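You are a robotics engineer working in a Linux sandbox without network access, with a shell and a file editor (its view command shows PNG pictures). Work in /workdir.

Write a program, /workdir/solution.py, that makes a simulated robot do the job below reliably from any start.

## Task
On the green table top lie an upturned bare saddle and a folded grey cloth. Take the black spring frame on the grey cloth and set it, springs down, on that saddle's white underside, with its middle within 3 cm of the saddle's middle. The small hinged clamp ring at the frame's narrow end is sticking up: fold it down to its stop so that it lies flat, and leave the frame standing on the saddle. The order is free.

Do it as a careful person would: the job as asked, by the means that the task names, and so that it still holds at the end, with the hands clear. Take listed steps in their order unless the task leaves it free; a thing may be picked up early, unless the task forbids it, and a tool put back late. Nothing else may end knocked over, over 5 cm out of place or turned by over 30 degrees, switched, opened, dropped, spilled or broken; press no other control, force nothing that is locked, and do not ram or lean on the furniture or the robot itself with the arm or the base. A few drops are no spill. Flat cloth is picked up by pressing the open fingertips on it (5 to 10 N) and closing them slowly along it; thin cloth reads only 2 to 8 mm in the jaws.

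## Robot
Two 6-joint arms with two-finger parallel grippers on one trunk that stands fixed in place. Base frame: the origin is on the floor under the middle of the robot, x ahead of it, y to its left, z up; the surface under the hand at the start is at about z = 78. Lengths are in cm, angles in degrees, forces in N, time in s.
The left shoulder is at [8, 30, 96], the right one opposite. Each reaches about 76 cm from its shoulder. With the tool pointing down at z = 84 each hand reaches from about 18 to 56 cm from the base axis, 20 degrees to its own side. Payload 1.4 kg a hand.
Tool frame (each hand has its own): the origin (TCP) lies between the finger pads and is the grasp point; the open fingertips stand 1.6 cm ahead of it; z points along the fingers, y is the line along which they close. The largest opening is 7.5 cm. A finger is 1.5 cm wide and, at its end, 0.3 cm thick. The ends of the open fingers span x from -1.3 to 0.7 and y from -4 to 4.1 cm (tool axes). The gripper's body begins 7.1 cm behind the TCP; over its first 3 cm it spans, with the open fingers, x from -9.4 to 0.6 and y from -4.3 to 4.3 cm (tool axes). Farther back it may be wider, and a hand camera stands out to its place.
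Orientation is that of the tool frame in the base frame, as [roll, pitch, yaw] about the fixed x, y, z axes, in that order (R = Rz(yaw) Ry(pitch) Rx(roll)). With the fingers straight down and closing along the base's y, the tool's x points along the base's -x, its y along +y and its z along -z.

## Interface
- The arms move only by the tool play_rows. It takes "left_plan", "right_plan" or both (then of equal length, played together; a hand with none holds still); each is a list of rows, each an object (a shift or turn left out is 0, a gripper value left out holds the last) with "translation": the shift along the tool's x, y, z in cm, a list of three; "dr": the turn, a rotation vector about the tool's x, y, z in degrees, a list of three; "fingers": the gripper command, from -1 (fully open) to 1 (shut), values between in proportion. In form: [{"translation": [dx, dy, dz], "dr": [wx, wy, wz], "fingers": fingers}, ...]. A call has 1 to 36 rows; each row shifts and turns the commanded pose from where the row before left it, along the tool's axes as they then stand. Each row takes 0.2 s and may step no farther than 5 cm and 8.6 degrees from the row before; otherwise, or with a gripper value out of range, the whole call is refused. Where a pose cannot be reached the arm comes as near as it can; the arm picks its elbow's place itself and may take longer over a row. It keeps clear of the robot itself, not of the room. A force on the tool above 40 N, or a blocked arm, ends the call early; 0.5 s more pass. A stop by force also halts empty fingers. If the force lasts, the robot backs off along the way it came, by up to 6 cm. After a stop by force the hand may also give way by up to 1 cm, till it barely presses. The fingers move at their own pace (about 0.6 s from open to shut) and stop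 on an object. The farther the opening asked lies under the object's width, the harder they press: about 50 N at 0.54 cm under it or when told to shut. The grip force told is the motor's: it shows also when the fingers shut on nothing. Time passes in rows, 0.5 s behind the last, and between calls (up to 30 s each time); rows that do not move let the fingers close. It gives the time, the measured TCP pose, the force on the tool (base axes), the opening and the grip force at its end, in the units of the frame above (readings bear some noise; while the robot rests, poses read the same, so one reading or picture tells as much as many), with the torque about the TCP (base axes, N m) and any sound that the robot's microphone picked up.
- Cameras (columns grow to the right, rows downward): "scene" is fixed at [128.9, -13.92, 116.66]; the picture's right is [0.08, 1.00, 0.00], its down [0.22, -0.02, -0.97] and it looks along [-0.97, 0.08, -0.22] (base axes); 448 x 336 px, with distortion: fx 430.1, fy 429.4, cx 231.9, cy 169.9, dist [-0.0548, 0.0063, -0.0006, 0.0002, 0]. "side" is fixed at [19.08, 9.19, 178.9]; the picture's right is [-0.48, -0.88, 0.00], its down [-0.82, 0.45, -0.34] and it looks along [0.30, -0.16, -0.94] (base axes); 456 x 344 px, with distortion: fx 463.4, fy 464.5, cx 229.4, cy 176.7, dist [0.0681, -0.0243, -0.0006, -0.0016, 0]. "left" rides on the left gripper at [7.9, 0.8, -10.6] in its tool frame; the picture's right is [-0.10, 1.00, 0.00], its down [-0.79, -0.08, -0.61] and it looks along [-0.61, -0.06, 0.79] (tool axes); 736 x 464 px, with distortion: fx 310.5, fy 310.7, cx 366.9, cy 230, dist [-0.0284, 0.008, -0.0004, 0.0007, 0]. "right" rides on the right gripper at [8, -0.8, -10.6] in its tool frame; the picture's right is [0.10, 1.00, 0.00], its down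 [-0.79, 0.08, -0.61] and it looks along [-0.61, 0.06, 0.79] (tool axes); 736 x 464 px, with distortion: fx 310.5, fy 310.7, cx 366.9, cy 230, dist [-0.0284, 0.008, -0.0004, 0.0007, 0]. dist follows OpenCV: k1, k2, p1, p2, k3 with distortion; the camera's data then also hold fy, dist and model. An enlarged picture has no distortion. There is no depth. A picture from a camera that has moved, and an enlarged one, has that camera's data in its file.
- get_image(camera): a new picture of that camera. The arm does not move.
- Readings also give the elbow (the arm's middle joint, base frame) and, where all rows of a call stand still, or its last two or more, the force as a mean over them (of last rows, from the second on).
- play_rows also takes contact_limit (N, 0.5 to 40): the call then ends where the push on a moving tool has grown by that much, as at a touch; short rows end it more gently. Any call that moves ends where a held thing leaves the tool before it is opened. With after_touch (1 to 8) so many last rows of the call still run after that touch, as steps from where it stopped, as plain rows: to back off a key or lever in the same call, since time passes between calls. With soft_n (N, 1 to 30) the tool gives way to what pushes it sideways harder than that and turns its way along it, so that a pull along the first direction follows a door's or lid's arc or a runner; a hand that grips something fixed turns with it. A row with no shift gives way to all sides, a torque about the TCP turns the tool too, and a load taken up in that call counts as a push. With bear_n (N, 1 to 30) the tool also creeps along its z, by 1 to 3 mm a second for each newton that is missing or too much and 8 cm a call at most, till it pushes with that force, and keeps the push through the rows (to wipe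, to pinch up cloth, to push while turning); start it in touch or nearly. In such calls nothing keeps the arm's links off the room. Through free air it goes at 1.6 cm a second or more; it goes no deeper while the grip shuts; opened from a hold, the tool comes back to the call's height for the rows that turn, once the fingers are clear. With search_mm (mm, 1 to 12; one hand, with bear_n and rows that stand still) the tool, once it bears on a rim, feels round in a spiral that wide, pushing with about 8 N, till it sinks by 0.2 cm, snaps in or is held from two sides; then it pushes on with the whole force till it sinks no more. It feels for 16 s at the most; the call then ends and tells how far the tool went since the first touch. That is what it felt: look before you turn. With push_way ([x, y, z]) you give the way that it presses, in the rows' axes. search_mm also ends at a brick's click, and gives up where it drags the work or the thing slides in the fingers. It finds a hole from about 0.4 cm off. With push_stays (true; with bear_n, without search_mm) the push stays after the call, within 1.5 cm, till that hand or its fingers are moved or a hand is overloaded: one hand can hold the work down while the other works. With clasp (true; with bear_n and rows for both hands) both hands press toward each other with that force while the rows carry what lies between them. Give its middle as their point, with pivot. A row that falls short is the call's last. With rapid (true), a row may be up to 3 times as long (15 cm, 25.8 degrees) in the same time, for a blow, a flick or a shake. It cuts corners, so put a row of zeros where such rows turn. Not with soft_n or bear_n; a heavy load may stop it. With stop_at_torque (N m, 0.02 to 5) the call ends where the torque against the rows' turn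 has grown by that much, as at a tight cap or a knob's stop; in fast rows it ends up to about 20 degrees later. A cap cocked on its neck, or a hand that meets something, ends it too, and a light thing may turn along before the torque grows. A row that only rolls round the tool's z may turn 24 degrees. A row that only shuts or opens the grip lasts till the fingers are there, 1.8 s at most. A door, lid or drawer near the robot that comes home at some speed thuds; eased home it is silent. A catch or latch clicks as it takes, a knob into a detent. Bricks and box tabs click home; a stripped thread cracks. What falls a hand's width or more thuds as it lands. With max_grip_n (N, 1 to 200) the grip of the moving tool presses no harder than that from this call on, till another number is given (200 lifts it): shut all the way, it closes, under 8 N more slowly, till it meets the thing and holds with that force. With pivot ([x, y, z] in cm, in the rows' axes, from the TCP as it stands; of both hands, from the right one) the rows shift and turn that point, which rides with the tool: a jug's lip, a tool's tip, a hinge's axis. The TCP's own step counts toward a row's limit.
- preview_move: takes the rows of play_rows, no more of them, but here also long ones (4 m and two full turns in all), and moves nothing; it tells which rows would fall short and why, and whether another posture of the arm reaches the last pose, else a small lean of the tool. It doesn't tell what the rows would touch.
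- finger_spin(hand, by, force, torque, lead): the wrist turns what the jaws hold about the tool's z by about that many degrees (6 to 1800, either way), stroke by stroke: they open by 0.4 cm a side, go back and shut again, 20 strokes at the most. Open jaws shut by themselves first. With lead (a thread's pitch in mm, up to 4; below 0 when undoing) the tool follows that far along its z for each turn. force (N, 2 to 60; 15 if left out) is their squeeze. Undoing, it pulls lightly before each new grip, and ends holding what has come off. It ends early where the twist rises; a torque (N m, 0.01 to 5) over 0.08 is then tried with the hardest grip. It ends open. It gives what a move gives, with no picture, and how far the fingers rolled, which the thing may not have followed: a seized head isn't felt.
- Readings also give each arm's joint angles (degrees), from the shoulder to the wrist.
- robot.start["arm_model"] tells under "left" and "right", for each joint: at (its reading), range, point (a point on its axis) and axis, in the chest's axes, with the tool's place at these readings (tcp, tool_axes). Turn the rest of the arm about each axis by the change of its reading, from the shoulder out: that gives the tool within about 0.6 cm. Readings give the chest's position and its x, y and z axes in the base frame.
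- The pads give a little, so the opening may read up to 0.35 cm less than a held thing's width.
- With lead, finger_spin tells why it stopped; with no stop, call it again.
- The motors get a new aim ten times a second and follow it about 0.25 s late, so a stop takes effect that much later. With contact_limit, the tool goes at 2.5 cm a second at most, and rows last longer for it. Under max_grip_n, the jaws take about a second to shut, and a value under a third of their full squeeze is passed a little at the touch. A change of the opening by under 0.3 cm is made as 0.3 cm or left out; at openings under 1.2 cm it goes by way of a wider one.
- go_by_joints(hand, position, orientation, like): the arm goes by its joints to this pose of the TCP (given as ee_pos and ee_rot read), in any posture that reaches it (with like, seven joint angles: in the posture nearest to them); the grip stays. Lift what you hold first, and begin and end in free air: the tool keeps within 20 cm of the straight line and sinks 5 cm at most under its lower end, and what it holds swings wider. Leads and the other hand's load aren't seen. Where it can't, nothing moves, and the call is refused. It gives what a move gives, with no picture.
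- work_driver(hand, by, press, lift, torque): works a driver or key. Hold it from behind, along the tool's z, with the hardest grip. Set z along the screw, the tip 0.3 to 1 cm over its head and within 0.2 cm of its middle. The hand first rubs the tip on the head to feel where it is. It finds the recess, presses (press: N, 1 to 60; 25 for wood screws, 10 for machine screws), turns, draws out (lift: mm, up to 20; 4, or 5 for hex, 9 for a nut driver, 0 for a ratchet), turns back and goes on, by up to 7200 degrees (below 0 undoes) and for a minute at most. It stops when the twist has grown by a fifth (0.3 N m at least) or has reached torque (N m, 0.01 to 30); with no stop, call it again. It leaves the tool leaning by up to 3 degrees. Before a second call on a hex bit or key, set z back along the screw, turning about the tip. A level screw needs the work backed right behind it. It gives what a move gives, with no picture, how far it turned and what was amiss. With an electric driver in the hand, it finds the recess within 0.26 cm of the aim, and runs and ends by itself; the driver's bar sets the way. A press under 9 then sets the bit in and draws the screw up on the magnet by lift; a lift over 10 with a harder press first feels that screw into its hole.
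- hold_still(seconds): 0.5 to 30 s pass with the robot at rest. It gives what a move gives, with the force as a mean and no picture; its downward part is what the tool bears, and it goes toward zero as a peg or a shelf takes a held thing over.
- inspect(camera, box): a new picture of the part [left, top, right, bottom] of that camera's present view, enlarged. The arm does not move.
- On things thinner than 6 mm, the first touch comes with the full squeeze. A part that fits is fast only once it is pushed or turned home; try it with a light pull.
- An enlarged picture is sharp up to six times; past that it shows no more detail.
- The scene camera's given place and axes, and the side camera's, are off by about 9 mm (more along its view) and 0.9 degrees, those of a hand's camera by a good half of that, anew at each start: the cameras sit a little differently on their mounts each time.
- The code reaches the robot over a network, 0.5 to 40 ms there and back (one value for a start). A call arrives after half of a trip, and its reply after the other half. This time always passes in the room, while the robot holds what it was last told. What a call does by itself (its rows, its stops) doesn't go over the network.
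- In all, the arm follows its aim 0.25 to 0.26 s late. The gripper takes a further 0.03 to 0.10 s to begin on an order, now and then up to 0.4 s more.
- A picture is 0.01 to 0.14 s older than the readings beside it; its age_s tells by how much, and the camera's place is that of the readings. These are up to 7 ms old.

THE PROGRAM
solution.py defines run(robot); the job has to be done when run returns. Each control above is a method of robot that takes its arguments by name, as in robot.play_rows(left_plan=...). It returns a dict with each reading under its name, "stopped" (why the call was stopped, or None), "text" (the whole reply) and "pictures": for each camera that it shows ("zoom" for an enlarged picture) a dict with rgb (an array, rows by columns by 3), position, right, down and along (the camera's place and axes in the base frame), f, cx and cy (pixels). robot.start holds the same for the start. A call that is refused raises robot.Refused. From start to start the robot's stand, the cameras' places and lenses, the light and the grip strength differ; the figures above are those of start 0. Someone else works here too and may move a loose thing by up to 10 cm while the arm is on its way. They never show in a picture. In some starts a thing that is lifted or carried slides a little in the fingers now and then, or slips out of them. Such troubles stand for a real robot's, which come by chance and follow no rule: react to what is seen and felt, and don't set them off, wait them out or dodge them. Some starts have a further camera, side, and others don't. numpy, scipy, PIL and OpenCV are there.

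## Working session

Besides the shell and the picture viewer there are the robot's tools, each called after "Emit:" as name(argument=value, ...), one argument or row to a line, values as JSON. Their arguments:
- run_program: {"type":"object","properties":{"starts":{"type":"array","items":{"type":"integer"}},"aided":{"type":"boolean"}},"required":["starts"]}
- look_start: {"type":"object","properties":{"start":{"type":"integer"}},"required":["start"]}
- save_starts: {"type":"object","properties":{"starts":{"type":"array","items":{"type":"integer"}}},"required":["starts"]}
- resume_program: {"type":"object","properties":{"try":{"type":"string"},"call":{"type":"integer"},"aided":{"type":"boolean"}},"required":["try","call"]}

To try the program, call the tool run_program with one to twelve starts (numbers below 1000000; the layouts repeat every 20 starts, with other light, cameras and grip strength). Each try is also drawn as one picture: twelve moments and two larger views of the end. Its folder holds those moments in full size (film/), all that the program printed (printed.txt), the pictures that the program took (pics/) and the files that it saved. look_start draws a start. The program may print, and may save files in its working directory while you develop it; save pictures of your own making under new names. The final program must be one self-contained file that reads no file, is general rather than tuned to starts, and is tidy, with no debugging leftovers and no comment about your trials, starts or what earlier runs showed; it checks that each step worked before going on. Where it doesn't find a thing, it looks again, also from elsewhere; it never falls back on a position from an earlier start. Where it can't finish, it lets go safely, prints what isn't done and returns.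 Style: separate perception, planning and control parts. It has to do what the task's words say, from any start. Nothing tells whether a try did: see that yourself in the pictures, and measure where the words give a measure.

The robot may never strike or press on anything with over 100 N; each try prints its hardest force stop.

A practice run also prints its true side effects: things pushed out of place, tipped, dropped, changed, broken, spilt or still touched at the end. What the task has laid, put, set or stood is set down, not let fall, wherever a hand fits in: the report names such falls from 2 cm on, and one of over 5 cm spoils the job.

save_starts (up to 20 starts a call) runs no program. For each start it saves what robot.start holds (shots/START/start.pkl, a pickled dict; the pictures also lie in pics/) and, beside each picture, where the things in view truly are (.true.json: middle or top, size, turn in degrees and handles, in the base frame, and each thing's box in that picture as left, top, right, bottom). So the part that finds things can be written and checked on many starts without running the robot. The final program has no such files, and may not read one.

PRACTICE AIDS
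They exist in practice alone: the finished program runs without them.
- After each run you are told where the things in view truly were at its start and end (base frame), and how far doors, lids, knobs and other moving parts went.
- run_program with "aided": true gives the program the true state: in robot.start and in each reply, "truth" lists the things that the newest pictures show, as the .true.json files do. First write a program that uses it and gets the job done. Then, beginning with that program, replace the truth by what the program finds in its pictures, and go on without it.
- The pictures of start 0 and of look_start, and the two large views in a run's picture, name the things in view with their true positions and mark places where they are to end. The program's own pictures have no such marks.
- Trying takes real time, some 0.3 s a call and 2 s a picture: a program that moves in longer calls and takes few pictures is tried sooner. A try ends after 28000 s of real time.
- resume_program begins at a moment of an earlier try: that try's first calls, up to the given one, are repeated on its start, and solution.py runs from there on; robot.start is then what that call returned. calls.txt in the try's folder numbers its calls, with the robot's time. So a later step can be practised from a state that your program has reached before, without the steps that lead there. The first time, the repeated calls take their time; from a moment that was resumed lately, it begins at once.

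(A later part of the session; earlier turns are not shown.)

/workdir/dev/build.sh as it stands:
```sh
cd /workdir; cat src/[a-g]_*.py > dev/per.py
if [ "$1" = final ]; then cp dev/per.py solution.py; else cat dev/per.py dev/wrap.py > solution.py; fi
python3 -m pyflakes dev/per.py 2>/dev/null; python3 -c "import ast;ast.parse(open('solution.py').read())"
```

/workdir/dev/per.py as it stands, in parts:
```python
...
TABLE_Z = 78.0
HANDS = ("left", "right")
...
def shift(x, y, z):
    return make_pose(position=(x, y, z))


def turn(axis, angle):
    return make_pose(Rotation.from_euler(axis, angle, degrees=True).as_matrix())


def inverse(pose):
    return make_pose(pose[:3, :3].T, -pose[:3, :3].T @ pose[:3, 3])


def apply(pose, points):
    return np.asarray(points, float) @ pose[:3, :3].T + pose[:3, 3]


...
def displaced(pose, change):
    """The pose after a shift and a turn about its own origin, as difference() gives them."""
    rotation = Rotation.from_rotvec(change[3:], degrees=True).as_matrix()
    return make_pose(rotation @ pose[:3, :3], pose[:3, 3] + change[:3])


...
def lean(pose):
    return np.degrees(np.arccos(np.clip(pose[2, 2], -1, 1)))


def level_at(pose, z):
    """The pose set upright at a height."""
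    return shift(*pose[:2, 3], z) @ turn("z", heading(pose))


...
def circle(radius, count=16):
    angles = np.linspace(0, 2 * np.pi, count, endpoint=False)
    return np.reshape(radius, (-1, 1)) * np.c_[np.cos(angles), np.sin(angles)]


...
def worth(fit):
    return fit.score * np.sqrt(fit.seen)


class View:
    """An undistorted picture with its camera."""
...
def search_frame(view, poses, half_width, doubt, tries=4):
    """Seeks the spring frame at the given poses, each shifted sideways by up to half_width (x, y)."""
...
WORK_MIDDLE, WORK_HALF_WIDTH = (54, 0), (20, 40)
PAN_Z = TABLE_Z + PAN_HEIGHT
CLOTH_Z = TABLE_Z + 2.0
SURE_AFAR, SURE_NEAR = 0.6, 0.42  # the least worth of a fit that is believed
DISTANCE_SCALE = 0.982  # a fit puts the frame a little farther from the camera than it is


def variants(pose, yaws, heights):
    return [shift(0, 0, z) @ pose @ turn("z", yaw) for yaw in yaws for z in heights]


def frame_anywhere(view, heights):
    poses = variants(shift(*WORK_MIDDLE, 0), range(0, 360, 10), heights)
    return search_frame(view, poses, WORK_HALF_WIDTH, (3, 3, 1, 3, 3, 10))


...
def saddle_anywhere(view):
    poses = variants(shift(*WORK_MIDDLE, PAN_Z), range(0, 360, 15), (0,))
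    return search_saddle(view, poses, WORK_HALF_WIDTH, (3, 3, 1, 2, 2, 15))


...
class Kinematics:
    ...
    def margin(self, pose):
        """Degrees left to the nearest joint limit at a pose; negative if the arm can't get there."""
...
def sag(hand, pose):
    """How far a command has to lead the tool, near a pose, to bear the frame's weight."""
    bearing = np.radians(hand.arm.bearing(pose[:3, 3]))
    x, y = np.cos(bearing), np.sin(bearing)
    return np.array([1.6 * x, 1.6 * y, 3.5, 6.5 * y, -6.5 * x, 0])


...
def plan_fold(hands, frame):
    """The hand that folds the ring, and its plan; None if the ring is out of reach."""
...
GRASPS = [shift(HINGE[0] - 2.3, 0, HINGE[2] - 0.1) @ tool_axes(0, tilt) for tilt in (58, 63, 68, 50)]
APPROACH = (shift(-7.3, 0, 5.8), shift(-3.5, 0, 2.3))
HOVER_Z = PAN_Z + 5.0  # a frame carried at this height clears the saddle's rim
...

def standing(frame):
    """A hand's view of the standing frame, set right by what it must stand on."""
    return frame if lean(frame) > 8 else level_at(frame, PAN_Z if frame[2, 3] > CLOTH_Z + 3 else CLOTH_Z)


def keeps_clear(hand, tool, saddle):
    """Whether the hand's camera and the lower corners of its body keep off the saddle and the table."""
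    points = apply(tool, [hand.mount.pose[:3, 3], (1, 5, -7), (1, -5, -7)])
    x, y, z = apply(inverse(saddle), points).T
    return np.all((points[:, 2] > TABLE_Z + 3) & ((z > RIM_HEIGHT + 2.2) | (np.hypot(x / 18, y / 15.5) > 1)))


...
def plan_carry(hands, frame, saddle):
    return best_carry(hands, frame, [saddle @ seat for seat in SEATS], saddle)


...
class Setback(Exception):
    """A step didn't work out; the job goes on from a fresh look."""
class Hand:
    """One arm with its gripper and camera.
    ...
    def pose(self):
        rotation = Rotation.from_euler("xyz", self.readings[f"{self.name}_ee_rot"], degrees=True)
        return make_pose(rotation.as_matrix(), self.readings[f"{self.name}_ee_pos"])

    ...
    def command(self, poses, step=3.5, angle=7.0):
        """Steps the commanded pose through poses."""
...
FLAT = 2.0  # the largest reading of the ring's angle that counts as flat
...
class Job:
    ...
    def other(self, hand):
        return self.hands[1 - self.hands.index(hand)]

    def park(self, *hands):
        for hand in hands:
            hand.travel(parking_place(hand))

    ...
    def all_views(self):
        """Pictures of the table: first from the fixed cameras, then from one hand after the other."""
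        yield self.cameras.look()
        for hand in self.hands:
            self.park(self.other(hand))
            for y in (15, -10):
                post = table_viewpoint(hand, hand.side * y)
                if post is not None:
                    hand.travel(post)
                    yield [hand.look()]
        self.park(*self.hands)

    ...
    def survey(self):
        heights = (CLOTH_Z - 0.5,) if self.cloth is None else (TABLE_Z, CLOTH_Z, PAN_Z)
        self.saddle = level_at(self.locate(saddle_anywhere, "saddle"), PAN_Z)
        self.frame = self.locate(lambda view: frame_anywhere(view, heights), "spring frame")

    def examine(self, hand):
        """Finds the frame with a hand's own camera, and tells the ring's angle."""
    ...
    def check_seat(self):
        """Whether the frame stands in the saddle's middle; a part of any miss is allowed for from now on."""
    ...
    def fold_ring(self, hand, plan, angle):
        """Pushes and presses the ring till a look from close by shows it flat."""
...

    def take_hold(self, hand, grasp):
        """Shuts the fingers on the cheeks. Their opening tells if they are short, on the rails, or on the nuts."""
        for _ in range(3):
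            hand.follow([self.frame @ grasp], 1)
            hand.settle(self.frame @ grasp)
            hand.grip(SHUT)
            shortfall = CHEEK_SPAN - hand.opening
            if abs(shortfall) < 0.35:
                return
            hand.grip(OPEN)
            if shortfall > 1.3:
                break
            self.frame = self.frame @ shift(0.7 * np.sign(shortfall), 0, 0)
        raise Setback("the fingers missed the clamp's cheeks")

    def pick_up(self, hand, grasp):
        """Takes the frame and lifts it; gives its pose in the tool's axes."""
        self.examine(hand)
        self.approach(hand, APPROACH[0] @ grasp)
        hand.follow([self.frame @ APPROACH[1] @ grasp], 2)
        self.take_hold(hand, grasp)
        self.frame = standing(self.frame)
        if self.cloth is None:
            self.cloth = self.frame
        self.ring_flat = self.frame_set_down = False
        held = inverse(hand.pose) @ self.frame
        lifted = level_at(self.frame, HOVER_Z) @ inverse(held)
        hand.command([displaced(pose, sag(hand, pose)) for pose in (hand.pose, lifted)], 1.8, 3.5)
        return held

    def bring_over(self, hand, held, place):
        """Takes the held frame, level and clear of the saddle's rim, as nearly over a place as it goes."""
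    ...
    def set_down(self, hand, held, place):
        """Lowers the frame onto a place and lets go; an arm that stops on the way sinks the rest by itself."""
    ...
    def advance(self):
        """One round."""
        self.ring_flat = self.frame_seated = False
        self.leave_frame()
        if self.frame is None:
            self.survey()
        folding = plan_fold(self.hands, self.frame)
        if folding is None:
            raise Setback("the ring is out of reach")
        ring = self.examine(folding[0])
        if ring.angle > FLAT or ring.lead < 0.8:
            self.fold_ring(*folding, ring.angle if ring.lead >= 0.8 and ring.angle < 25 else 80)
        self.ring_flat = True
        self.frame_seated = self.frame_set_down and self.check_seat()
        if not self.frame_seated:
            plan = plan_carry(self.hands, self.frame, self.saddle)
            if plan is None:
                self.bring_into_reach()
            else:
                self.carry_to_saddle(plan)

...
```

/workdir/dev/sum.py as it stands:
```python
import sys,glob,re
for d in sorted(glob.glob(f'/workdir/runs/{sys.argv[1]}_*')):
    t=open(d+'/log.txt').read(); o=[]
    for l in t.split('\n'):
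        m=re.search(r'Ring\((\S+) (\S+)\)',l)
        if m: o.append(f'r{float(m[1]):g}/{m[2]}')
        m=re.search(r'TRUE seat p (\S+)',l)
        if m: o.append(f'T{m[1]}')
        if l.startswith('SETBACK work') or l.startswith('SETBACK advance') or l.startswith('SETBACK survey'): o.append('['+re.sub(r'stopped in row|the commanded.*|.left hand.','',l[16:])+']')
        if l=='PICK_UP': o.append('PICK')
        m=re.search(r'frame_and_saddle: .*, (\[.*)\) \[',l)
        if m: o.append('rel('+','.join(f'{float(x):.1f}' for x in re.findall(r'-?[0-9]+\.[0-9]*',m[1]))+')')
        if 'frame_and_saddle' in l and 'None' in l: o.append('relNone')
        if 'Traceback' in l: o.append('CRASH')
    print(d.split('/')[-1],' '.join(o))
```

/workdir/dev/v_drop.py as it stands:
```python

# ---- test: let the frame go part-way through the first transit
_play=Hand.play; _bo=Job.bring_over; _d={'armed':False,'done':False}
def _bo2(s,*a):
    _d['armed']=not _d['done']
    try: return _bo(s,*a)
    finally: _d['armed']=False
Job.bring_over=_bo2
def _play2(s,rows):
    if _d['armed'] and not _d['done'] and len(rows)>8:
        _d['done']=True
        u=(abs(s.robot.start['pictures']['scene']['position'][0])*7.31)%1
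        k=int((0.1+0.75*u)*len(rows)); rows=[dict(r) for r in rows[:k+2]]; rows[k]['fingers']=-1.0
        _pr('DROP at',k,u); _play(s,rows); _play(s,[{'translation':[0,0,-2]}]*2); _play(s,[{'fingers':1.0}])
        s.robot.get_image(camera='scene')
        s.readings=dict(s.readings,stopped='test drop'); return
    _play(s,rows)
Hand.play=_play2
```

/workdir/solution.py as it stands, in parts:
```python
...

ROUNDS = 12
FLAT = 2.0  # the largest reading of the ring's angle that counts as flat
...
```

```bash
cd /workdir && rm -rf dev/src_029 && cp -r src dev/src_029 && python3 - <<'E'
p='src/d_scene.py'; s=open(p).read()
s=s.replace('''DISTANCE_SCALE = 0.982  # a fit puts the frame a little farther from the camera than it is
''','''DISTANCE_SCALE = 0.982  # a fit puts the frame a little farther from the camera than it is
ON_CLOTH = [shift(0, 0, CLOTH_Z - 0.5)]
UPRIGHT = [shift(0, 0, z) for z in (TABLE_Z, CLOTH_Z, PAN_Z)]
AGAINST_SADDLE = [shift(0, 0, TABLE_Z + 6.3) @ turn("x", roll) for roll in (-68, 68)]
''')
s=s.replace('''def frame_anywhere(view, heights):
    poses = variants(shift(*WORK_MIDDLE, 0), range(0, 360, 10), heights)
    return search_frame(view, poses, WORK_HALF_WIDTH, (3, 3, 1, 3, 3, 10))
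''','''def frame_anywhere(view, stances):
    poses = [shift(*WORK_MIDDLE, 0) @ turn("z", yaw) @ stance for yaw in range(0, 360, 10) for stance in stances]
    return search_frame(view, poses, WORK_HALF_WIDTH, (3, 3, 1, 4, 4, 10))
''')
open(p,'w').write(s)

p='src/e_plan.py'; s=open(p).read()
s=s.replace('''def standing(frame):''','''def is_tipped(frame):
    return lean(frame) > 25


def standing(frame):''')
s=s.replace('''def keeps_clear(hand''','''def lift_path(frame):
    """The frame is drawn off what its springs rest on, then raised and set level."""
    drawn_off = frame @ shift(0, 0, 5)
    return [drawn_off, level_at(drawn_off, HOVER_Z)]


def keeps_clear(hand''')
open(p,'w').write(s)

p='src/g_job.py'; s=open(p).read()
s=s.replace('''        heights = (CLOTH_Z - 0.5,) if self.cloth is None else (TABLE_Z, CLOTH_Z, PAN_Z)
''','''        stances = ON_CLOTH if self.cloth is None else UPRIGHT + AGAINST_SADDLE
''').replace("frame_anywhere(view, heights)","frame_anywhere(view, stances)")
s=s.replace('''        lifted = level_at(self.frame, HOVER_Z) @ inverse(held)
        hand.command([displaced(pose, sag(hand, pose)) for pose in (hand.pose, lifted)], 1.8, 3.5)
''','''        path = [pose @ inverse(held) for pose in (self.frame, *lift_path(self.frame))]
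        hand.command([displaced(pose, sag(hand, pose)) for pose in path], 1.8, 3.5)
''')
s=s.replace('''                self.park(self.other(hand))
                self.bring_over(hand, held, self.frame)
                self.set_down(hand, held, self.frame)
''','''                place = self.cloth if is_tipped(self.frame) else self.frame
                self.park(self.other(hand))
                self.bring_over(hand, held, place)
                self.set_down(hand, held, place)
''')
s=s.replace('''        folding = plan_fold(self.hands, self.frame)
        if folding is None:
            raise Setback("the ring is out of reach")
        ring = self.examine(folding[0])
        if ring.angle > FLAT or ring.lead < 0.8:
            self.fold_ring(*folding, ring.angle if ring.lead >= 0.8 and ring.angle < 25 else 80)
        self.ring_flat = True
        self.frame_seated = self.frame_set_down and self.check_seat()
''','''        if not is_tipped(self.frame):
            self.see_to_ring()
            self.frame_seated = self.frame_set_down and self.check_seat()
''')
s=s.replace('''    def take_hold(self''','''    def see_to_ring(self):
        """Looks at the ring, and folds it unless it plainly lies flat."""
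        folding = plan_fold(self.hands, self.frame)
        if folding is None:
            raise Setback("the ring is out of reach")
        ring = self.examine(folding[0])
        if ring.angle > FLAT or ring.lead < 0.8:
            self.fold_ring(*folding, ring.angle if ring.lead >= 0.8 and ring.angle < 25 else 80)
        self.ring_flat = True

    def take_hold(self''')
open(p,'w').write(s)
E
sh dev/build.sh final; cp dev/final_029.py solution.py
cat > dev/t40.py <<'E'
import sys,pickle,time; sys.path.insert(0,'dev')
from per import *
np.set_printoptions(precision=1,suppress=True,linewidth=200)
class R: pass
for s in (305,306,307,308):
    L=pickle.load(open(f'runs/036_start{s}/log.pkl','rb'))
    rb=R(); rb.start=L[0][2]; hands={n:Hand(rb,n) for n in HANDS}
    pics=[(kw['camera'],r['pictures'][kw['camera']]) for n,kw,r in L if n=='get_image'][-6:-4]
    for c,p in pics:
        v=View(p); t=time.time()
        f=frame_anywhere(v,UPRIGHT+AGAINST_SADDLE); sf=saddle_anywhere(v); S=level_at(sf.pose,PAN_Z)
        print(s,c,f'worth {worth(f):.2f}',apply(f.pose,(0,0,4.3)),Rotation.from_matrix(f.pose[:3,:3]).as_euler('xyz',degrees=True),f'{time.time()-t:.1f}s saddle {worth(sf):.2f}')
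        for h in hands.values():
            print('     ',h.name,[(bool(keeps_clear(h,f.pose@g,S)),round(h.arm.margin(f.pose@g)),round(h.arm.margin(f.pose@APPROACH[0]@g))) for g in GRASPS])
        pl=plan_carry(list(hands.values()),f.pose,S); print('      plan',pl and (pl.hand.name,180-lean(pl.grasp)))
E
python3 dev/t40.py
```

```text
305 scene worth 0.63 [56.  -4.8 85.1] [-67.3   0.6 -25.7] 4.1s saddle 0.96
      left [(True, 42, 38), (True, 36, 31), (True, 31, 24), (True, 45, 38)]
      right [(True, -7, -10), (True, -5, -8), (True, -3, -6), (True, -9, -12)]
      plan ('left', np.float64(63.0))
305 side worth 0.73 [59.5 -4.  85.8] [-65.4   0.2 -26.8] 6.7s saddle 0.86
      left [(True, 51, 43), (True, 45, 39), (True, 39, 33), (True, 43, 36)]
      right [(True, -9, -12), (True, -7, -11), (True, -4, -7), (True, -11, -14)]
      plan ('left', np.float64(63.0))
306 scene worth 0.69 [52.5 -2.6 86.6] [-65.9   0.6 -44.6] 3.8s saddle 0.92
      left [(True, 32, 23), (True, 36, 27), (True, 40, 31), (True, 26, 19)]
      right [(True, -14, -16), (True, -12, -16), (True, -11, -15), (True, -15, -18)]
      plan ('left', np.float64(68.00000000000001))
306 side worth 0.81 [55.5 -1.9 84.6] [-64.9  -0.4 -45.9] 4.9s saddle 0.86
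      left [(True, 29, 21), (True, 34, 24), (True, 38, 28), (True, 24, 17)]
      right [(True, -14, -17), (True, -13, -17), (True, -11, -16), (True, -15, -18)]
      plan ('left', np.float64(68.00000000000001))
307 scene worth 0.78 [65.1  3.  86.7] [-76.9   6.  -63.3] 4.8s saddle 0.53
      left [(True, -8, -10), (True, -6, -8), (True, -4, -6), (True, -11, -14)]
      right [(True, -25, -31), (True, -24, -30), (True, -24, -30), (True, -25, -31)]
      plan None
307 side worth 0.80 [63.3  1.3 84.4] [-77.    4.9 -63.6] 4.9s saddle 0.64
      left [(True, -6, -8), (True, -5, -6), (True, -3, -4), (True, -9, -12)]
      right [(True, -23, -29), (True, -22, -28), (True, -22, -28), (True, -24, -29)]
      plan None
308 scene worth 0.77 [59.  -2.2 85.6] [-65.7   1.3 -31.8] 4.1s saddle 0.90
      left [(True, 43, 35), (True, 48, 40), (True, 42, 39), (True, 36, 29)]
      right [(True, -12, -15), (True, -10, -14), (True, -7, -13), (True, -13, -16)]
      plan ('left', np.float64(63.0))
308 side worth 0.75 [58.9 -3.6 85.2] [-66.1   0.4 -31.2] 4.8s saddle 0.90
      left [(True, 45, 37), (True, 46, 42), (True, 39, 35), (True, 38, 30)]
      right [(True, -11, -14), (True, -9, -13), (True, -6, -11), (True, -12, -15)]
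      plan ('left', np.float64(63.0))
```

```bash
cd /workdir && sed -i 's/k=int((0.1+0.75\*u)\*len(rows))/k=int((0.55+0.35*u)*len(rows))/' dev/v_drop.py && sh dev/build.sh && cat dev/v_drop.py >> solution.py && sed -i 's/^ROUNDS = 12/ROUNDS = 6/' solution.py
```

```text
(no output)
```

Emit:
run_program(
  starts=[305,306,308,310,311,312],
  aided=true,
)

```text
start 305: the program ran to its end; ended at 133 s after 85 calls; force stops 0; side effects: none; picture: runs/037_start305/film.png
truly, at the start (base frame, cm): spring frame middle [56.9, 13.0, 84.3], turned -90.0 degrees; bicycle saddle middle [55.9, -17.6, 82.4], turned -111.0 degrees; seat post clamp middle [58.6, 13.0, 89.3], turned to 80.0 degrees (shut 0.0, open 100.0); flange nut middle [51.0, -31.6, 78.3], turned -50.0 degrees; flange nut middle [55.1, -36.6, 78.3], turned -21.0 degrees; flange nut middle [57.0, -33.7, 78.3], turned -67.0 degrees; flange nut middle [57.2, -35.0, 78.3], turned -44.0 degrees; flange nut middle [58.9, -32.0, 78.3], turned -90.0 degrees; folded cleaning cloth middle [57.0, 13.0, 79.0], turned -90.0 degrees; torn bag of nuts middle [72.2, -38.7, 79.4]
truly, at the end (base frame, cm): spring frame middle [55.2, -17.8, 90.1], turned -137.0 degrees; bicycle saddle middle [55.9, -17.6, 82.4], turned -111.0 degrees; seat post clamp middle [57.5, -20.2, 93.2], turned to -0.0 degrees (shut 0.0, open 100.0); flange nut middle [51.0, -31.6, 78.3], turned -50.0 degrees; flange nut middle [55.1, -36.6, 78.3], turned -21.0 degrees; flange nut middle [57.0, -33.7, 78.3], turned -67.0 degrees; flange nut middle [57.2, -35.0, 78.3], turned -44.0 degrees; flange nut middle [58.9, -32.0, 78.3], turned -90.0 degrees; folded cleaning cloth middle [57.0, 13.0, 79.0], turned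 -90.0 degrees; torn bag of nuts middle [72.2, -38.7, 79.4]; bottle cap middle [59.3, -71.6, 81.0], turned -53.0 degrees
truly, parts that move: seat post clamp turns from 0 (shut) to 100 (open) degrees: 80 at the start, -0 to 80 on the way, -0 at the end; seat post clamp turns from 0 (shut) to 100 (open) degrees: 26.2 at the start, -0 to 26.2 on the way, -0 at the end; seat post clamp turns from 0 (shut) to 100 (open) degrees: -0 at the start, -0 to -0 on the way, -0 at the end; seat post clamp turns from 0 (shut) to 100 (open) degrees: -0 at the start, -0 to -0 on the way, -0 at the end; seat post clamp turns from 0 (shut) to 100 (open) degrees: -0 at the start, -0 to -0 on the way, -0 at the end
Looking again: the spring frame has left the fingers

start 306: the program ran to its end; ended at 123 s after 80 calls; force stops 0; side effects: none; picture: runs/037_start306/film.png
truly, at the start (base frame, cm): spring frame middle [51.9, 13.0, 84.3], turned -90.0 degrees; bicycle saddle middle [50.9, -17.6, 82.4], turned -111.0 degrees; seat post clamp middle [53.6, 13.0, 89.3], turned to 80.0 degrees (shut 0.0, open 100.0); flange nut middle [46.0, -31.6, 78.3], turned -50.0 degrees; flange nut middle [50.1, -36.6, 78.3], turned -21.0 degrees; flange nut middle [52.0, -33.7, 78.3], turned -67.0 degrees; flange nut middle [52.2, -35.0, 78.3], turned -44.0 degrees; flange nut middle [53.9, -32.0, 78.3], turned -90.0 degrees; folded cleaning cloth middle [52.0, 13.0, 79.0], turned -90.0 degrees; torn bag of nuts middle [67.2, -38.7, 79.4]; water bottle middle [62.9, -65.0, 81.0], turned -53.0 degrees
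truly, at the end (base frame, cm): spring frame middle [49.9, -17.5, 90.1], turned -140.0 degrees; bicycle saddle middle [51.0, -17.6, 82.4], turned -113.0 degrees; seat post clamp middle [52.0, -20.0, 93.2], turned to -0.0 degrees (shut 0.0, open 100.0); flange nut middle [46.0, -31.6, 78.3], turned -50.0 degrees; flange nut middle [50.1, -36.6, 78.3], turned -21.0 degrees; flange nut middle [52.2, -35.0, 78.3], turned -44.0 degrees; flange nut middle [52.0, -33.7, 78.3], turned -67.0 degrees; flange nut middle [53.9, -32.0, 78.3], turned -90.0 degrees; folded cleaning cloth middle [52.0, 13.0, 79.0], turned -90.0 degrees; torn bag of nuts middle [67.2, -38.7, 79.4]; bottle cap middle [54.3, -71.6, 81.0], turned -53.0 degrees; water bottle middle [62.9, -65.0, 81.0], turned -53.0 degrees
truly, parts that move: seat post clamp turns from 0 (shut) to 100 (open) degrees: 80 at the start, -0 to 80 on the way, -0 at the end; seat post clamp turns from 0 (shut) to 100 (open) degrees: 27.3 at the start, -0 to 27.3 on the way, -0 at the end; seat post clamp turns from 0 (shut) to 100 (open) degrees: -0 at the start, -0 to -0 on the way, -0 at the end; seat post clamp turns from 0 (shut) to 100 (open) degrees: -0 at the start, -0 to -0 on the way, -0 at the end; seat post clamp turns from 0 (shut) to 100 (open) degrees: -0 at the start, -0 to -0 on the way, -0 at the end; seat post clamp turns from 0 (shut) to 100 (open) degrees: -0 at the start, -0 to -0 on the way, -0 at the end
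Looking again: the spring frame has left the fingers

start 308: the program ran to its end; ended at 153 s after 101 calls; force stops 0; side effects: none; picture: runs/037_start308/film.png
truly, at the start (base frame, cm): spring frame middle [56.9, 13.0, 84.3], turned -90.0 degrees; bicycle saddle middle [55.9, -17.6, 82.4], turned -111.0 degrees; seat post clamp middle [58.6, 13.0, 89.3], turned to 80.0 degrees (shut 0.0, open 100.0); flange nut middle [51.0, -31.6, 78.3], turned -50.0 degrees; flange nut middle [55.1, -36.6, 78.3], turned -21.0 degrees; flange nut middle [57.0, -33.7, 78.3], turned -67.0 degrees; flange nut middle [57.2, -35.0, 78.3], turned -44.0 degrees; flange nut middle [58.9, -32.0, 78.3], turned -90.0 degrees; folded cleaning cloth middle [57.0, 13.0, 79.0], turned -90.0 degrees; torn bag of nuts middle [72.2, -38.7, 79.4]
truly, at the end (base frame, cm): spring frame middle [56.7, -18.5, 90.1], turned -132.0 degrees; bicycle saddle middle [55.9, -17.6, 82.4], turned -111.0 degrees; seat post clamp middle [59.1, -20.7, 93.2], turned to -0.0 degrees (shut 0.0, open 100.0); flange nut middle [51.0, -31.6, 78.3], turned -50.0 degrees; flange nut middle [55.1, -36.6, 78.3], turned -21.0 degrees; flange nut middle [57.0, -33.7, 78.3], turned -67.0 degrees; flange nut middle [57.2, -35.0, 78.3], turned -44.0 degrees; flange nut middle [58.9, -32.0, 78.3], turned -90.0 degrees; folded cleaning cloth middle [57.0, 13.0, 79.0], turned -90.0 degrees; torn bag of nuts middle [72.2, -38.7, 79.4]
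truly, parts that move: seat post clamp turns from 0 (shut) to 100 (open) degrees: 80 at the start, -0 to 80 on the way, -0 at the end; seat post clamp turns from 0 (shut) to 100 (open) degrees: 29 at the start, 10.8 to 29 on the way, 10.8 at the end; seat post clamp turns from 0 (shut) to 100 (open) degrees: -0 at the start, -0 to -0 on the way, -0 at the end; seat post clamp turns from 0 (shut) to 100 (open) degrees: -0 at the start, -0 to -0 on the way, -0 at the end; seat post clamp turns from 0 (shut) to 100 (open) degrees: 10.3 at the start, -0 to 10.3 on the way, -0 at the end; seat post clamp turns from 0 (shut) to 100 (open) degrees: -0 at the start, -0 to -0 on the way, -0 at the end
Looking again: the spring frame has left the fingers

start 310: the program ran to its end; ended at 123 s after 80 calls; force stops 0; side effects: none; picture: runs/037_start310/film.png
truly, at the start (base frame, cm): spring frame middle [56.9, 18.0, 84.3], turned -90.0 degrees; bicycle saddle middle [55.9, -12.6, 82.4], turned -111.0 degrees; seat post clamp middle [58.6, 18.0, 89.3], turned to 80.0 degrees (shut 0.0, open 100.0); flange nut middle [51.0, -26.6, 78.3], turned -50.0 degrees; flange nut middle [55.1, -31.6, 78.3], turned -21.0 degrees; flange nut middle [57.0, -28.7, 78.3], turned -67.0 degrees; flange nut middle [57.2, -30.0, 78.3], turned -44.0 degrees; flange nut middle [58.9, -27.0, 78.3], turned -90.0 degrees; folded cleaning cloth middle [57.0, 18.0, 79.0], turned -90.0 degrees; torn bag of nuts middle [72.2, -33.7, 79.4]; water bottle middle [67.9, -60.0, 81.0], turned -53.0 degrees
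truly, at the end (base frame, cm): spring frame middle [58.2, -10.8, 90.1], turned -126.0 degrees; bicycle saddle middle [58.4, -10.2, 82.4], turned -102.0 degrees; seat post clamp middle [60.8, -12.7, 93.2], turned to -0.0 degrees (shut 0.0, open 100.0); flange nut middle [51.0, -26.6, 78.3], turned -50.0 degrees; flange nut middle [55.1, -31.6, 78.3], turned -21.0 degrees; flange nut middle [57.2, -30.0, 78.3], turned -44.0 degrees; flange nut middle [57.0, -28.7, 78.3], turned -67.0 degrees; flange nut middle [58.9, -27.0, 78.3], turned -90.0 degrees; folded cleaning cloth middle [57.0, 18.0, 79.0], turned -90.0 degrees; bottle cap middle [59.3, -66.6, 81.0], turned -53.0 degrees; torn bag of nuts middle [72.2, -33.7, 79.4]; water bottle middle [67.9, -60.0, 81.0], turned -53.0 degrees
truly, parts that move: seat post clamp turns from 0 (shut) to 100 (open) degrees: 80 at the start, -0 to 80 on the way, -0 at the end; seat post clamp turns from 0 (shut) to 100 (open) degrees: 27.6 at the start, -0 to 27.6 on the way, -0 at the end; seat post clamp turns from 0 (shut) to 100 (open) degrees: -0 at the start, -0 to -0 on the way, -0 at the end; seat post clamp turns from 0 (shut) to 100 (open) degrees: -0 at the start, -0 to -0 on the way, -0 at the end; seat post clamp turns from 0 (shut) to 100 (open) degrees: -0 at the start, -0 to -0 on the way, -0 at the end
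Looking again: the spring frame has left the fingers

start 311: the program ran to its end; ended at 293 s after 117 calls; force stops 0; side effects: spring frame was let fall 5 cm into its place; picture: runs/037_start311/film.png
truly, at the start (base frame, cm): spring frame middle [56.9, 13.0, 84.3], turned -90.0 degrees; bicycle saddle middle [55.9, -17.6, 82.4], turned -111.0 degrees; seat post clamp middle [58.6, 13.0, 89.3], turned to 80.0 degrees (shut 0.0, open 100.0); flange nut middle [51.0, -31.6, 78.3], turned -50.0 degrees; flange nut middle [55.1, -36.6, 78.3], turned -21.0 degrees; flange nut middle [57.0, -33.7, 78.3], turned -67.0 degrees; flange nut middle [57.2, -35.0, 78.3], turned -44.0 degrees; flange nut middle [58.9, -32.0, 78.3], turned -90.0 degrees; folded cleaning cloth middle [57.0, 13.0, 79.0], turned -90.0 degrees; torn bag of nuts middle [72.2, -38.7, 79.4]
truly, at the end (base frame, cm): spring frame middle [57.1, -9.6, 89.5], turned -145.0 degrees; bicycle saddle middle [55.8, -17.7, 82.4], turned -111.0 degrees; seat post clamp middle [59.5, -10.5, 93.1], turned to -0.0 degrees (shut 0.0, open 100.0); flange nut middle [51.0, -31.6, 78.3], turned -50.0 degrees; flange nut middle [55.1, -36.6, 78.3], turned -21.0 degrees; flange nut middle [57.0, -33.7, 78.3], turned -67.0 degrees; flange nut middle [57.2, -35.0, 78.3], turned -44.0 degrees; flange nut middle [58.9, -32.0, 78.3], turned -90.0 degrees; folded cleaning cloth middle [57.0, 13.0, 79.0], turned -90.0 degrees; torn bag of nuts middle [72.2, -38.7, 79.4]
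truly, parts that move: seat post clamp turns from 0 (shut) to 100 (open) degrees: 80 at the start, -0 to 80 on the way, -0 at the end; seat post clamp turns from 0 (shut) to 100 (open) degrees: 9.2 at the start, -0 to 9.2 on the way, -0 at the end; seat post clamp turns from 0 (shut) to 100 (open) degrees: -0 at the start, -0 to -0 on the way, -0 at the end; seat post clamp turns from 0 (shut) to 100 (open) degrees: -0 at the start, -0 to -0 on the way, -0 at the end
Looking again: the spring frame has left the fingers
Looking again: the spring frame wasn't found
Looking again: the spring frame wasn't found
Looking again: the spring frame wasn't found
Looking again: the spring frame wasn't found
Looking again: the spring frame wasn't found
Not done: the clamp ring wasn't seen to lie flat.
Not done: the spring frame wasn't seen to stand in the middle of the saddle.

start 312: the program ran to its end; ended at 132 s after 89 calls; force stops 0; side effects: rag was pushed out of place; picture: runs/037_start312/film.png
truly, at the start (base frame, cm): spring frame middle [51.9, 13.0, 84.3], turned -90.0 degrees; bicycle saddle middle [50.9, -17.6, 82.4], turned -111.0 degrees; seat post clamp middle [53.6, 13.0, 89.3], turned to 80.0 degrees (shut 0.0, open 100.0); flange nut middle [46.0, -31.6, 78.3], turned -50.0 degrees; flange nut middle [52.0, -33.7, 78.3], turned -67.0 degrees; flange nut middle [52.2, -35.0, 78.3], turned -44.0 degrees; flange nut middle [53.9, -32.0, 78.3], turned -90.0 degrees; folded cleaning cloth middle [52.0, 13.0, 79.0], turned -90.0 degrees; torn bag of nuts middle [67.2, -38.7, 79.4]; water bottle middle [62.9, -65.0, 81.0], turned -53.0 degrees; bottle cap middle [54.3, -71.6, 81.0], turned -53.0 degrees
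truly, at the end (base frame, cm): spring frame middle [50.3, -17.8, 90.1], turned -135.0 degrees; bicycle saddle middle [50.9, -17.8, 82.4], turned -111.0 degrees; seat post clamp middle [52.6, -20.1, 93.2], turned to -0.0 degrees (shut 0.0, open 100.0); flange nut middle [46.0, -31.6, 78.3], turned -50.0 degrees; flange nut middle [50.1, -36.6, 78.3], turned -21.0 degrees; flange nut middle [52.2, -35.0, 78.3], turned -44.0 degrees; flange nut middle [52.0, -33.7, 78.3], turned -67.0 degrees; flange nut middle [53.9, -32.0, 78.3], turned -90.0 degrees; folded cleaning cloth middle [51.9, 19.8, 79.0], turned -89.0 degrees; torn bag of nuts middle [67.2, -38.7, 79.4]; bottle cap middle [54.3, -71.6, 81.0], turned -53.0 degrees; water bottle middle [62.9, -65.0, 81.0], turned -53.0 degrees
truly, parts that move: seat post clamp turns from 0 (shut) to 100 (open) degrees: 80 at the start, -0 to 80 on the way, -0 at the end; seat post clamp turns from 0 (shut) to 100 (open) degrees: 29.9 at the start, 29.9 to 29.9 on the way, 29.9 at the end; seat post clamp turns from 0 (shut) to 100 (open) degrees: -0 at the start, -0 to -0 on the way, -0 at the end; seat post clamp turns from 0 (shut) to 100 (open) degrees: 29.9 at the start, -0 to 29.9 on the way, -0 at the end; seat post clamp turns from 0 (shut) to 100 (open) degrees: -0 at the start, -0 to -0 on the way, -0 at the end; seat post clamp turns from 0 (shut) to 100 (open) degrees: -0 at the start, -0 to -0 on the way, -0 at the end; seat post clamp turns from 0 (shut) to 100 (open) degrees: -0 at the start, -0 to -0 on the way, -0 at the end; seat post clamp turns from 0 (shut) to 100 (open) degrees: -0 at the start, -0 to -0 on the way, -0 at the end
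Looking again: the spring frame has left the fingers
```

```bash
cd /workdir && cp dev/final_029.py solution.py; for d in runs/037_*; do echo $d $(grep -A6 "^DROP" $d/log.txt | grep "DROP\|TRUE" | cut -c1-200 | tr '\n' ' '); done; python3 dev/sum.py 037
```

```text
runs/037_start305 DROP at 11 0.9683999999997468 #43 get_image scene TRUE spring ([58.0, -12.6, 90.4], -131.0, 2)
runs/037_start306 DROP at 9 0.6738000000000284 #41 get_image scene TRUE spring ([56.2, -4.0, 86.1], -133.0, 65)
runs/037_start308 DROP at 10 0.8980999999999995 #51 get_image scene TRUE spring ([55.6, -10.9, 90.0], -135.0, 7)
runs/037_start310 DROP at 9 0.4377999999999247 #40 get_image scene TRUE spring ([57.5, 0.8, 86.1], -111.0, 65) TRUE bicycl ([56.3, -13.1, 82.4], -106.0, 0)
runs/037_start311 DROP at 10 0.8319999999999936 #42 get_image scene TRUE spring ([57.1, -9.6, 89.5], -145.0, 29) TRUE bicycl ([55.8, -17.7, 82.4], -111.0, 0)
runs/037_start312 DROP at 6 0.22959999999989122 #42 get_image scene TRUE spring ([56.3, 2.7, 82.3], -96.0, 0) TRUE bicycl ([50.9, -17.8, 82.4], -111.0, 0) TRUE folded ([51.9, 19.8, 79.0], -89.0, 0)
037_start305 T80.0 r81/1.9 r78/1.1 T26.2 r27/2.4 T-0.0 r0/2.7 PICK r0/2.7 rel(-8.6,29.1,3.7,18.6,1.8) [the spring frame has left the fingers] r-3/2.4 PICK r-1.5/2.5 rel(0.3,5.6,2.7,-22.0,5.1) rel(-0.1,0.1,5.5,-26.0,0.8) r-1.5/2.3 rel(-0.5,-0.4,0.2,-27.6,0.4)
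037_start306 T80.0 r81/2.7 r78/2.3 T27.3 r21/1.5 T-0.0 r0/2.6 PICK r0/2.5 rel(-9.1,28.6,4.6,20.3,1.7) [the spring frame has left the fingers] PICK r0/2.7 rel(1.6,15.4,2.4,-23.4,3.8) rel(0.0,-0.0,5.1,-24.8,2.1) r-3/2.4 rel(-0.8,-0.3,0.2,-27.9,0.2)
037_start308 T80.0 r78/2.7 r81/2.0 T29.0 r30/1.7 T10.3 r7.5/2.4 T-0.0 r0/2.1 PICK r0/2.6 rel(-9.4,29.2,3.6,19.3,2.0) [the spring frame has left the fingers] r-1.5/2.6 PICK r-3/3.0 rel(-0.9,6.2,2.0,-26.0,4.4) rel(-1.0,0.0,4.6,-31.2,2.5) r-1.5/2.5 rel(1.1,-0.5,0.3,-24.5,2.3)
037_start310 T80.0 r81/2.6 r78/2.1 T27.6 r21/1.3 T-0.0 r0/2.4 PICK r-3/2.6 rel(-9.1,29.0,3.8,19.3,1.7) [the spring frame has left the fingers] PICK r-1.5/2.2 rel(-1.8,10.8,4.3,-12.3,1.2) rel(-0.2,-0.1,5.1,-27.2,1.4) r-1.5/1.6 rel(0.2,-0.8,0.7,-28.0,2.4)
037_start311 T80.0 r81/1.3 r81/1.2 T24.7 r27/2.4 T-0.0 r0/2.8 PICK r0/2.8 rel(-8.4,28.9,4.2,19.5,1.8) [the spring frame has left the fingers] [he spring frame wasn't found] [the spring frame wasn't found] [he spring frame wasn't found] [the spring frame wasn't found] [he spring frame wasn't found] [the spring frame wasn't found] [he spring frame wasn't found] [the spring frame wasn't found] [he spring frame wasn't found] [the spring frame wasn't found]
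037_start312 T80.0 r81/2.5 r81/2.2 T29.9 r24/2.2 T-0.0 r0/2.6 PICK r0/2.6 rel(-8.8,28.9,4.9,19.2,2.2) [the spring frame has left the fingers] r0/2.9 PICK r-1.5/2.8 rel(-2.0,20.7,1.4,13.3,2.3) rel(-0.4,1.4,5.1,-28.1,1.8) rel(-0.6,0.0,4.7,-27.5,1.0) r-1.5/3.1 rel(-0.5,-0.3,0.1,-26.2,1.1)
```

```bash
cd /workdir && python3 - <<'E'
p='src/d_scene.py'; s=open(p).read()
s=s.replace('''ON_CLOTH = [shift(0, 0, CLOTH_Z - 0.5)]
UPRIGHT = [shift(0, 0, z) for z in (TABLE_Z, CLOTH_Z, PAN_Z)]
AGAINST_SADDLE = [shift(0, 0, TABLE_Z + 6.3) @ turn("x", roll) for roll in (-68, 68)]
''','''
# The frame's stances. After a fall it may be upright, astride the saddle's rim, or on its side against it.
ON_CLOTH = [shift(0, 0, CLOTH_Z - 0.5)]
AFTER_A_FALL = [*(shift(0, 0, z) for z in (TABLE_Z, CLOTH_Z, PAN_Z)),
                *(displaced(shift(0, 0, PAN_Z), np.r_[0, 0, 0, tilt, 0]) for tilt in circle(26, 6)),
                *(shift(0, 0, TABLE_Z + 6.3) @ turn("x", roll) for roll in (-68, 68))]
''')
open(p,'w').write(s)
p='src/g_job.py'; s=open(p).read()
s=s.replace("UPRIGHT + AGAINST_SADDLE","AFTER_A_FALL")
open(p,'w').write(s)
E
sh dev/build.sh final; cp dev/final_029.py solution.py
cat > dev/t41.py <<'E'
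import sys,pickle,time,glob; sys.path.insert(0,'dev')
from per import *
np.set_printoptions(precision=1,suppress=True,linewidth=200)
class R: pass
for d in sorted(glob.glob('runs/037_*'))+sorted(glob.glob('runs/036_*')):
    L=pickle.load(open(d+'/log.pkl','rb'))
    rb=R(); rb.start=L[0][2]; hands={n:Hand(rb,n) for n in HANDS}
    i=[i for i,(n,kw,r) in enumerate(L) if n=='get_image' and kw['camera']=='scene' and L[i+1][0]=='hold_still'][0]
    j=[j for j,(n,kw,r) in enumerate(L) if j>i and n=='get_image' and kw['camera']=='scene'][1]
    th=L[j][2]['truth']; th=th['things'] if isinstance(th,dict) else th
    o=d[5:]+str([(t['centre'],t['yaw'],t['tilt']) for t in th if t['name']=='spring frame' and t['centre'][0]<78 and abs(t['centre'][1])<45])
    for n,kw,r in L[j:j+2]:
        c=kw['camera']; v=View(r['pictures'][c]); t=time.time()
        f=frame_anywhere(v,AFTER_A_FALL); S=level_at(saddle_anywhere(v).pose,PAN_Z)
        pl=plan_carry(list(hands.values()),f.pose,S)
        o+=f" | {c} {worth(f):.2f} {apply(f.pose,(0,0,4.3))} {lean(f.pose):.0f} {time.time()-t:.0f}s {pl and pl.hand.name}"
    print(o,flush=True)
E
python3 dev/t41.py
```

```text
037_start305[([58.0, -12.6, 90.4], -131.0, 2)] | scene 0.64 [ 55.4 -13.2  89.3] 2 6s left | side 0.80 [ 59.2 -12.7  89.6] 2 8s left
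037_start306[([56.2, -4.0, 86.1], -133.0, 65)] | scene 0.71 [54.3 -4.4 86.6] 67 6s left | side 0.78 [56.9 -3.7 85.2] 66 7s left
037_start308[([55.6, -10.9, 90.0], -135.0, 7)] | scene 0.80 [55.3 -9.2 89.7] 7 6s left | side 0.75 [ 55.3 -10.6  88.8] 7 7s left
037_start310[([57.5, 0.8, 86.1], -111.0, 65)] | scene 0.53 [56.9  2.8 85.6] 64 6s left | side 0.77 [58.2  1.8 84.6] 66 6s left
037_start311[([57.1, -9.6, 89.5], -145.0, 29)] | scene 0.71 [56.9 -9.2 89.1] 28 6s left | side 0.73 [ 56.3 -11.1  89.6] 29 7s left
037_start312[([56.3, 2.7, 82.3], -96.0, 0)] | scene 0.85 [57.8  3.2 82. ] 0 6s None | side 0.87 [55.4  3.5 82.7] 2 6s left
036_start300[([50.4, -0.1, 83.2], -111.0, 11)] | scene 0.28 [55.2  4.9 84.1] 6 5s right | side 0.82 [50.1  0.4 82.5] 10 7s left
036_start301[([52.8, 4.7, 82.3], -95.0, 0)] | scene 0.70 [52.4  4.7 81.9] 0 7s left | side 0.80 [52.5  5.1 81.8] 1 6s left
036_start302[([51.3, 4.9, 83.5], -109.0, 8)] | scene 0.84 [50.7  7.3 83.4] 7 6s left | side 0.90 [52.4  4.3 83.7] 7 7s left
036_start303[([46.1, 4.1, 83.4], -82.0, 10)] | scene 0.79 [46.7  4.  82.4] 9 6s right | side 0.91 [47.1  4.4 83.6] 9 7s right
036_start304[([52.7, 9.8, 82.3], -95.0, 0)] | scene 0.84 [52.8 10.2 82.5] 0 6s left | side 0.86 [53.  10.8 80.6] 1 8s left
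036_start305[([58.4, -4.2, 86.1], -116.0, 65)] | scene 0.67 [55.9 -4.8 85. ] 67 6s left | side 0.73 [59.5 -4.  85.7] 65 8s left
036_start306[([54.7, -2.3, 86.1], -135.0, 64)] | scene 0.67 [52.2 -2.5 86.4] 66 6s left | side 0.79 [55.5 -1.9 84.5] 65 8s left
036_start307[([64.2, 2.2, 85.5], -131.0, 77)] | scene 0.76 [64.5  3.6 86.3] 77 8s None | side 0.79 [63.2  1.4 85.4] 77 7s None
036_start308[([59.2, -4.0, 86.1], -120.0, 66)] | scene 0.76 [59.2 -2.3 85.7] 66 7s left | side 0.74 [58.5 -3.4 86.1] 66 7s left
036_start309[([51.5, -0.7, 83.2], -111.0, 10)] | scene 0.65 [52.  -1.3 82.1] 9 6s None | side 0.83 [51.5  0.3 81.4] 8 7s None
```

```bash
cd /workdir && sed -i 's/k=int((0.55+0.35\*u)\*len(rows))/k=int((0.62+0.25*u)*len(rows))/' dev/v_drop.py && sh dev/build.sh && cat dev/v_drop.py >> solution.py && sed -i 's/^ROUNDS = 12/ROUNDS = 7/' solution.py
```

```text
(no output)
```

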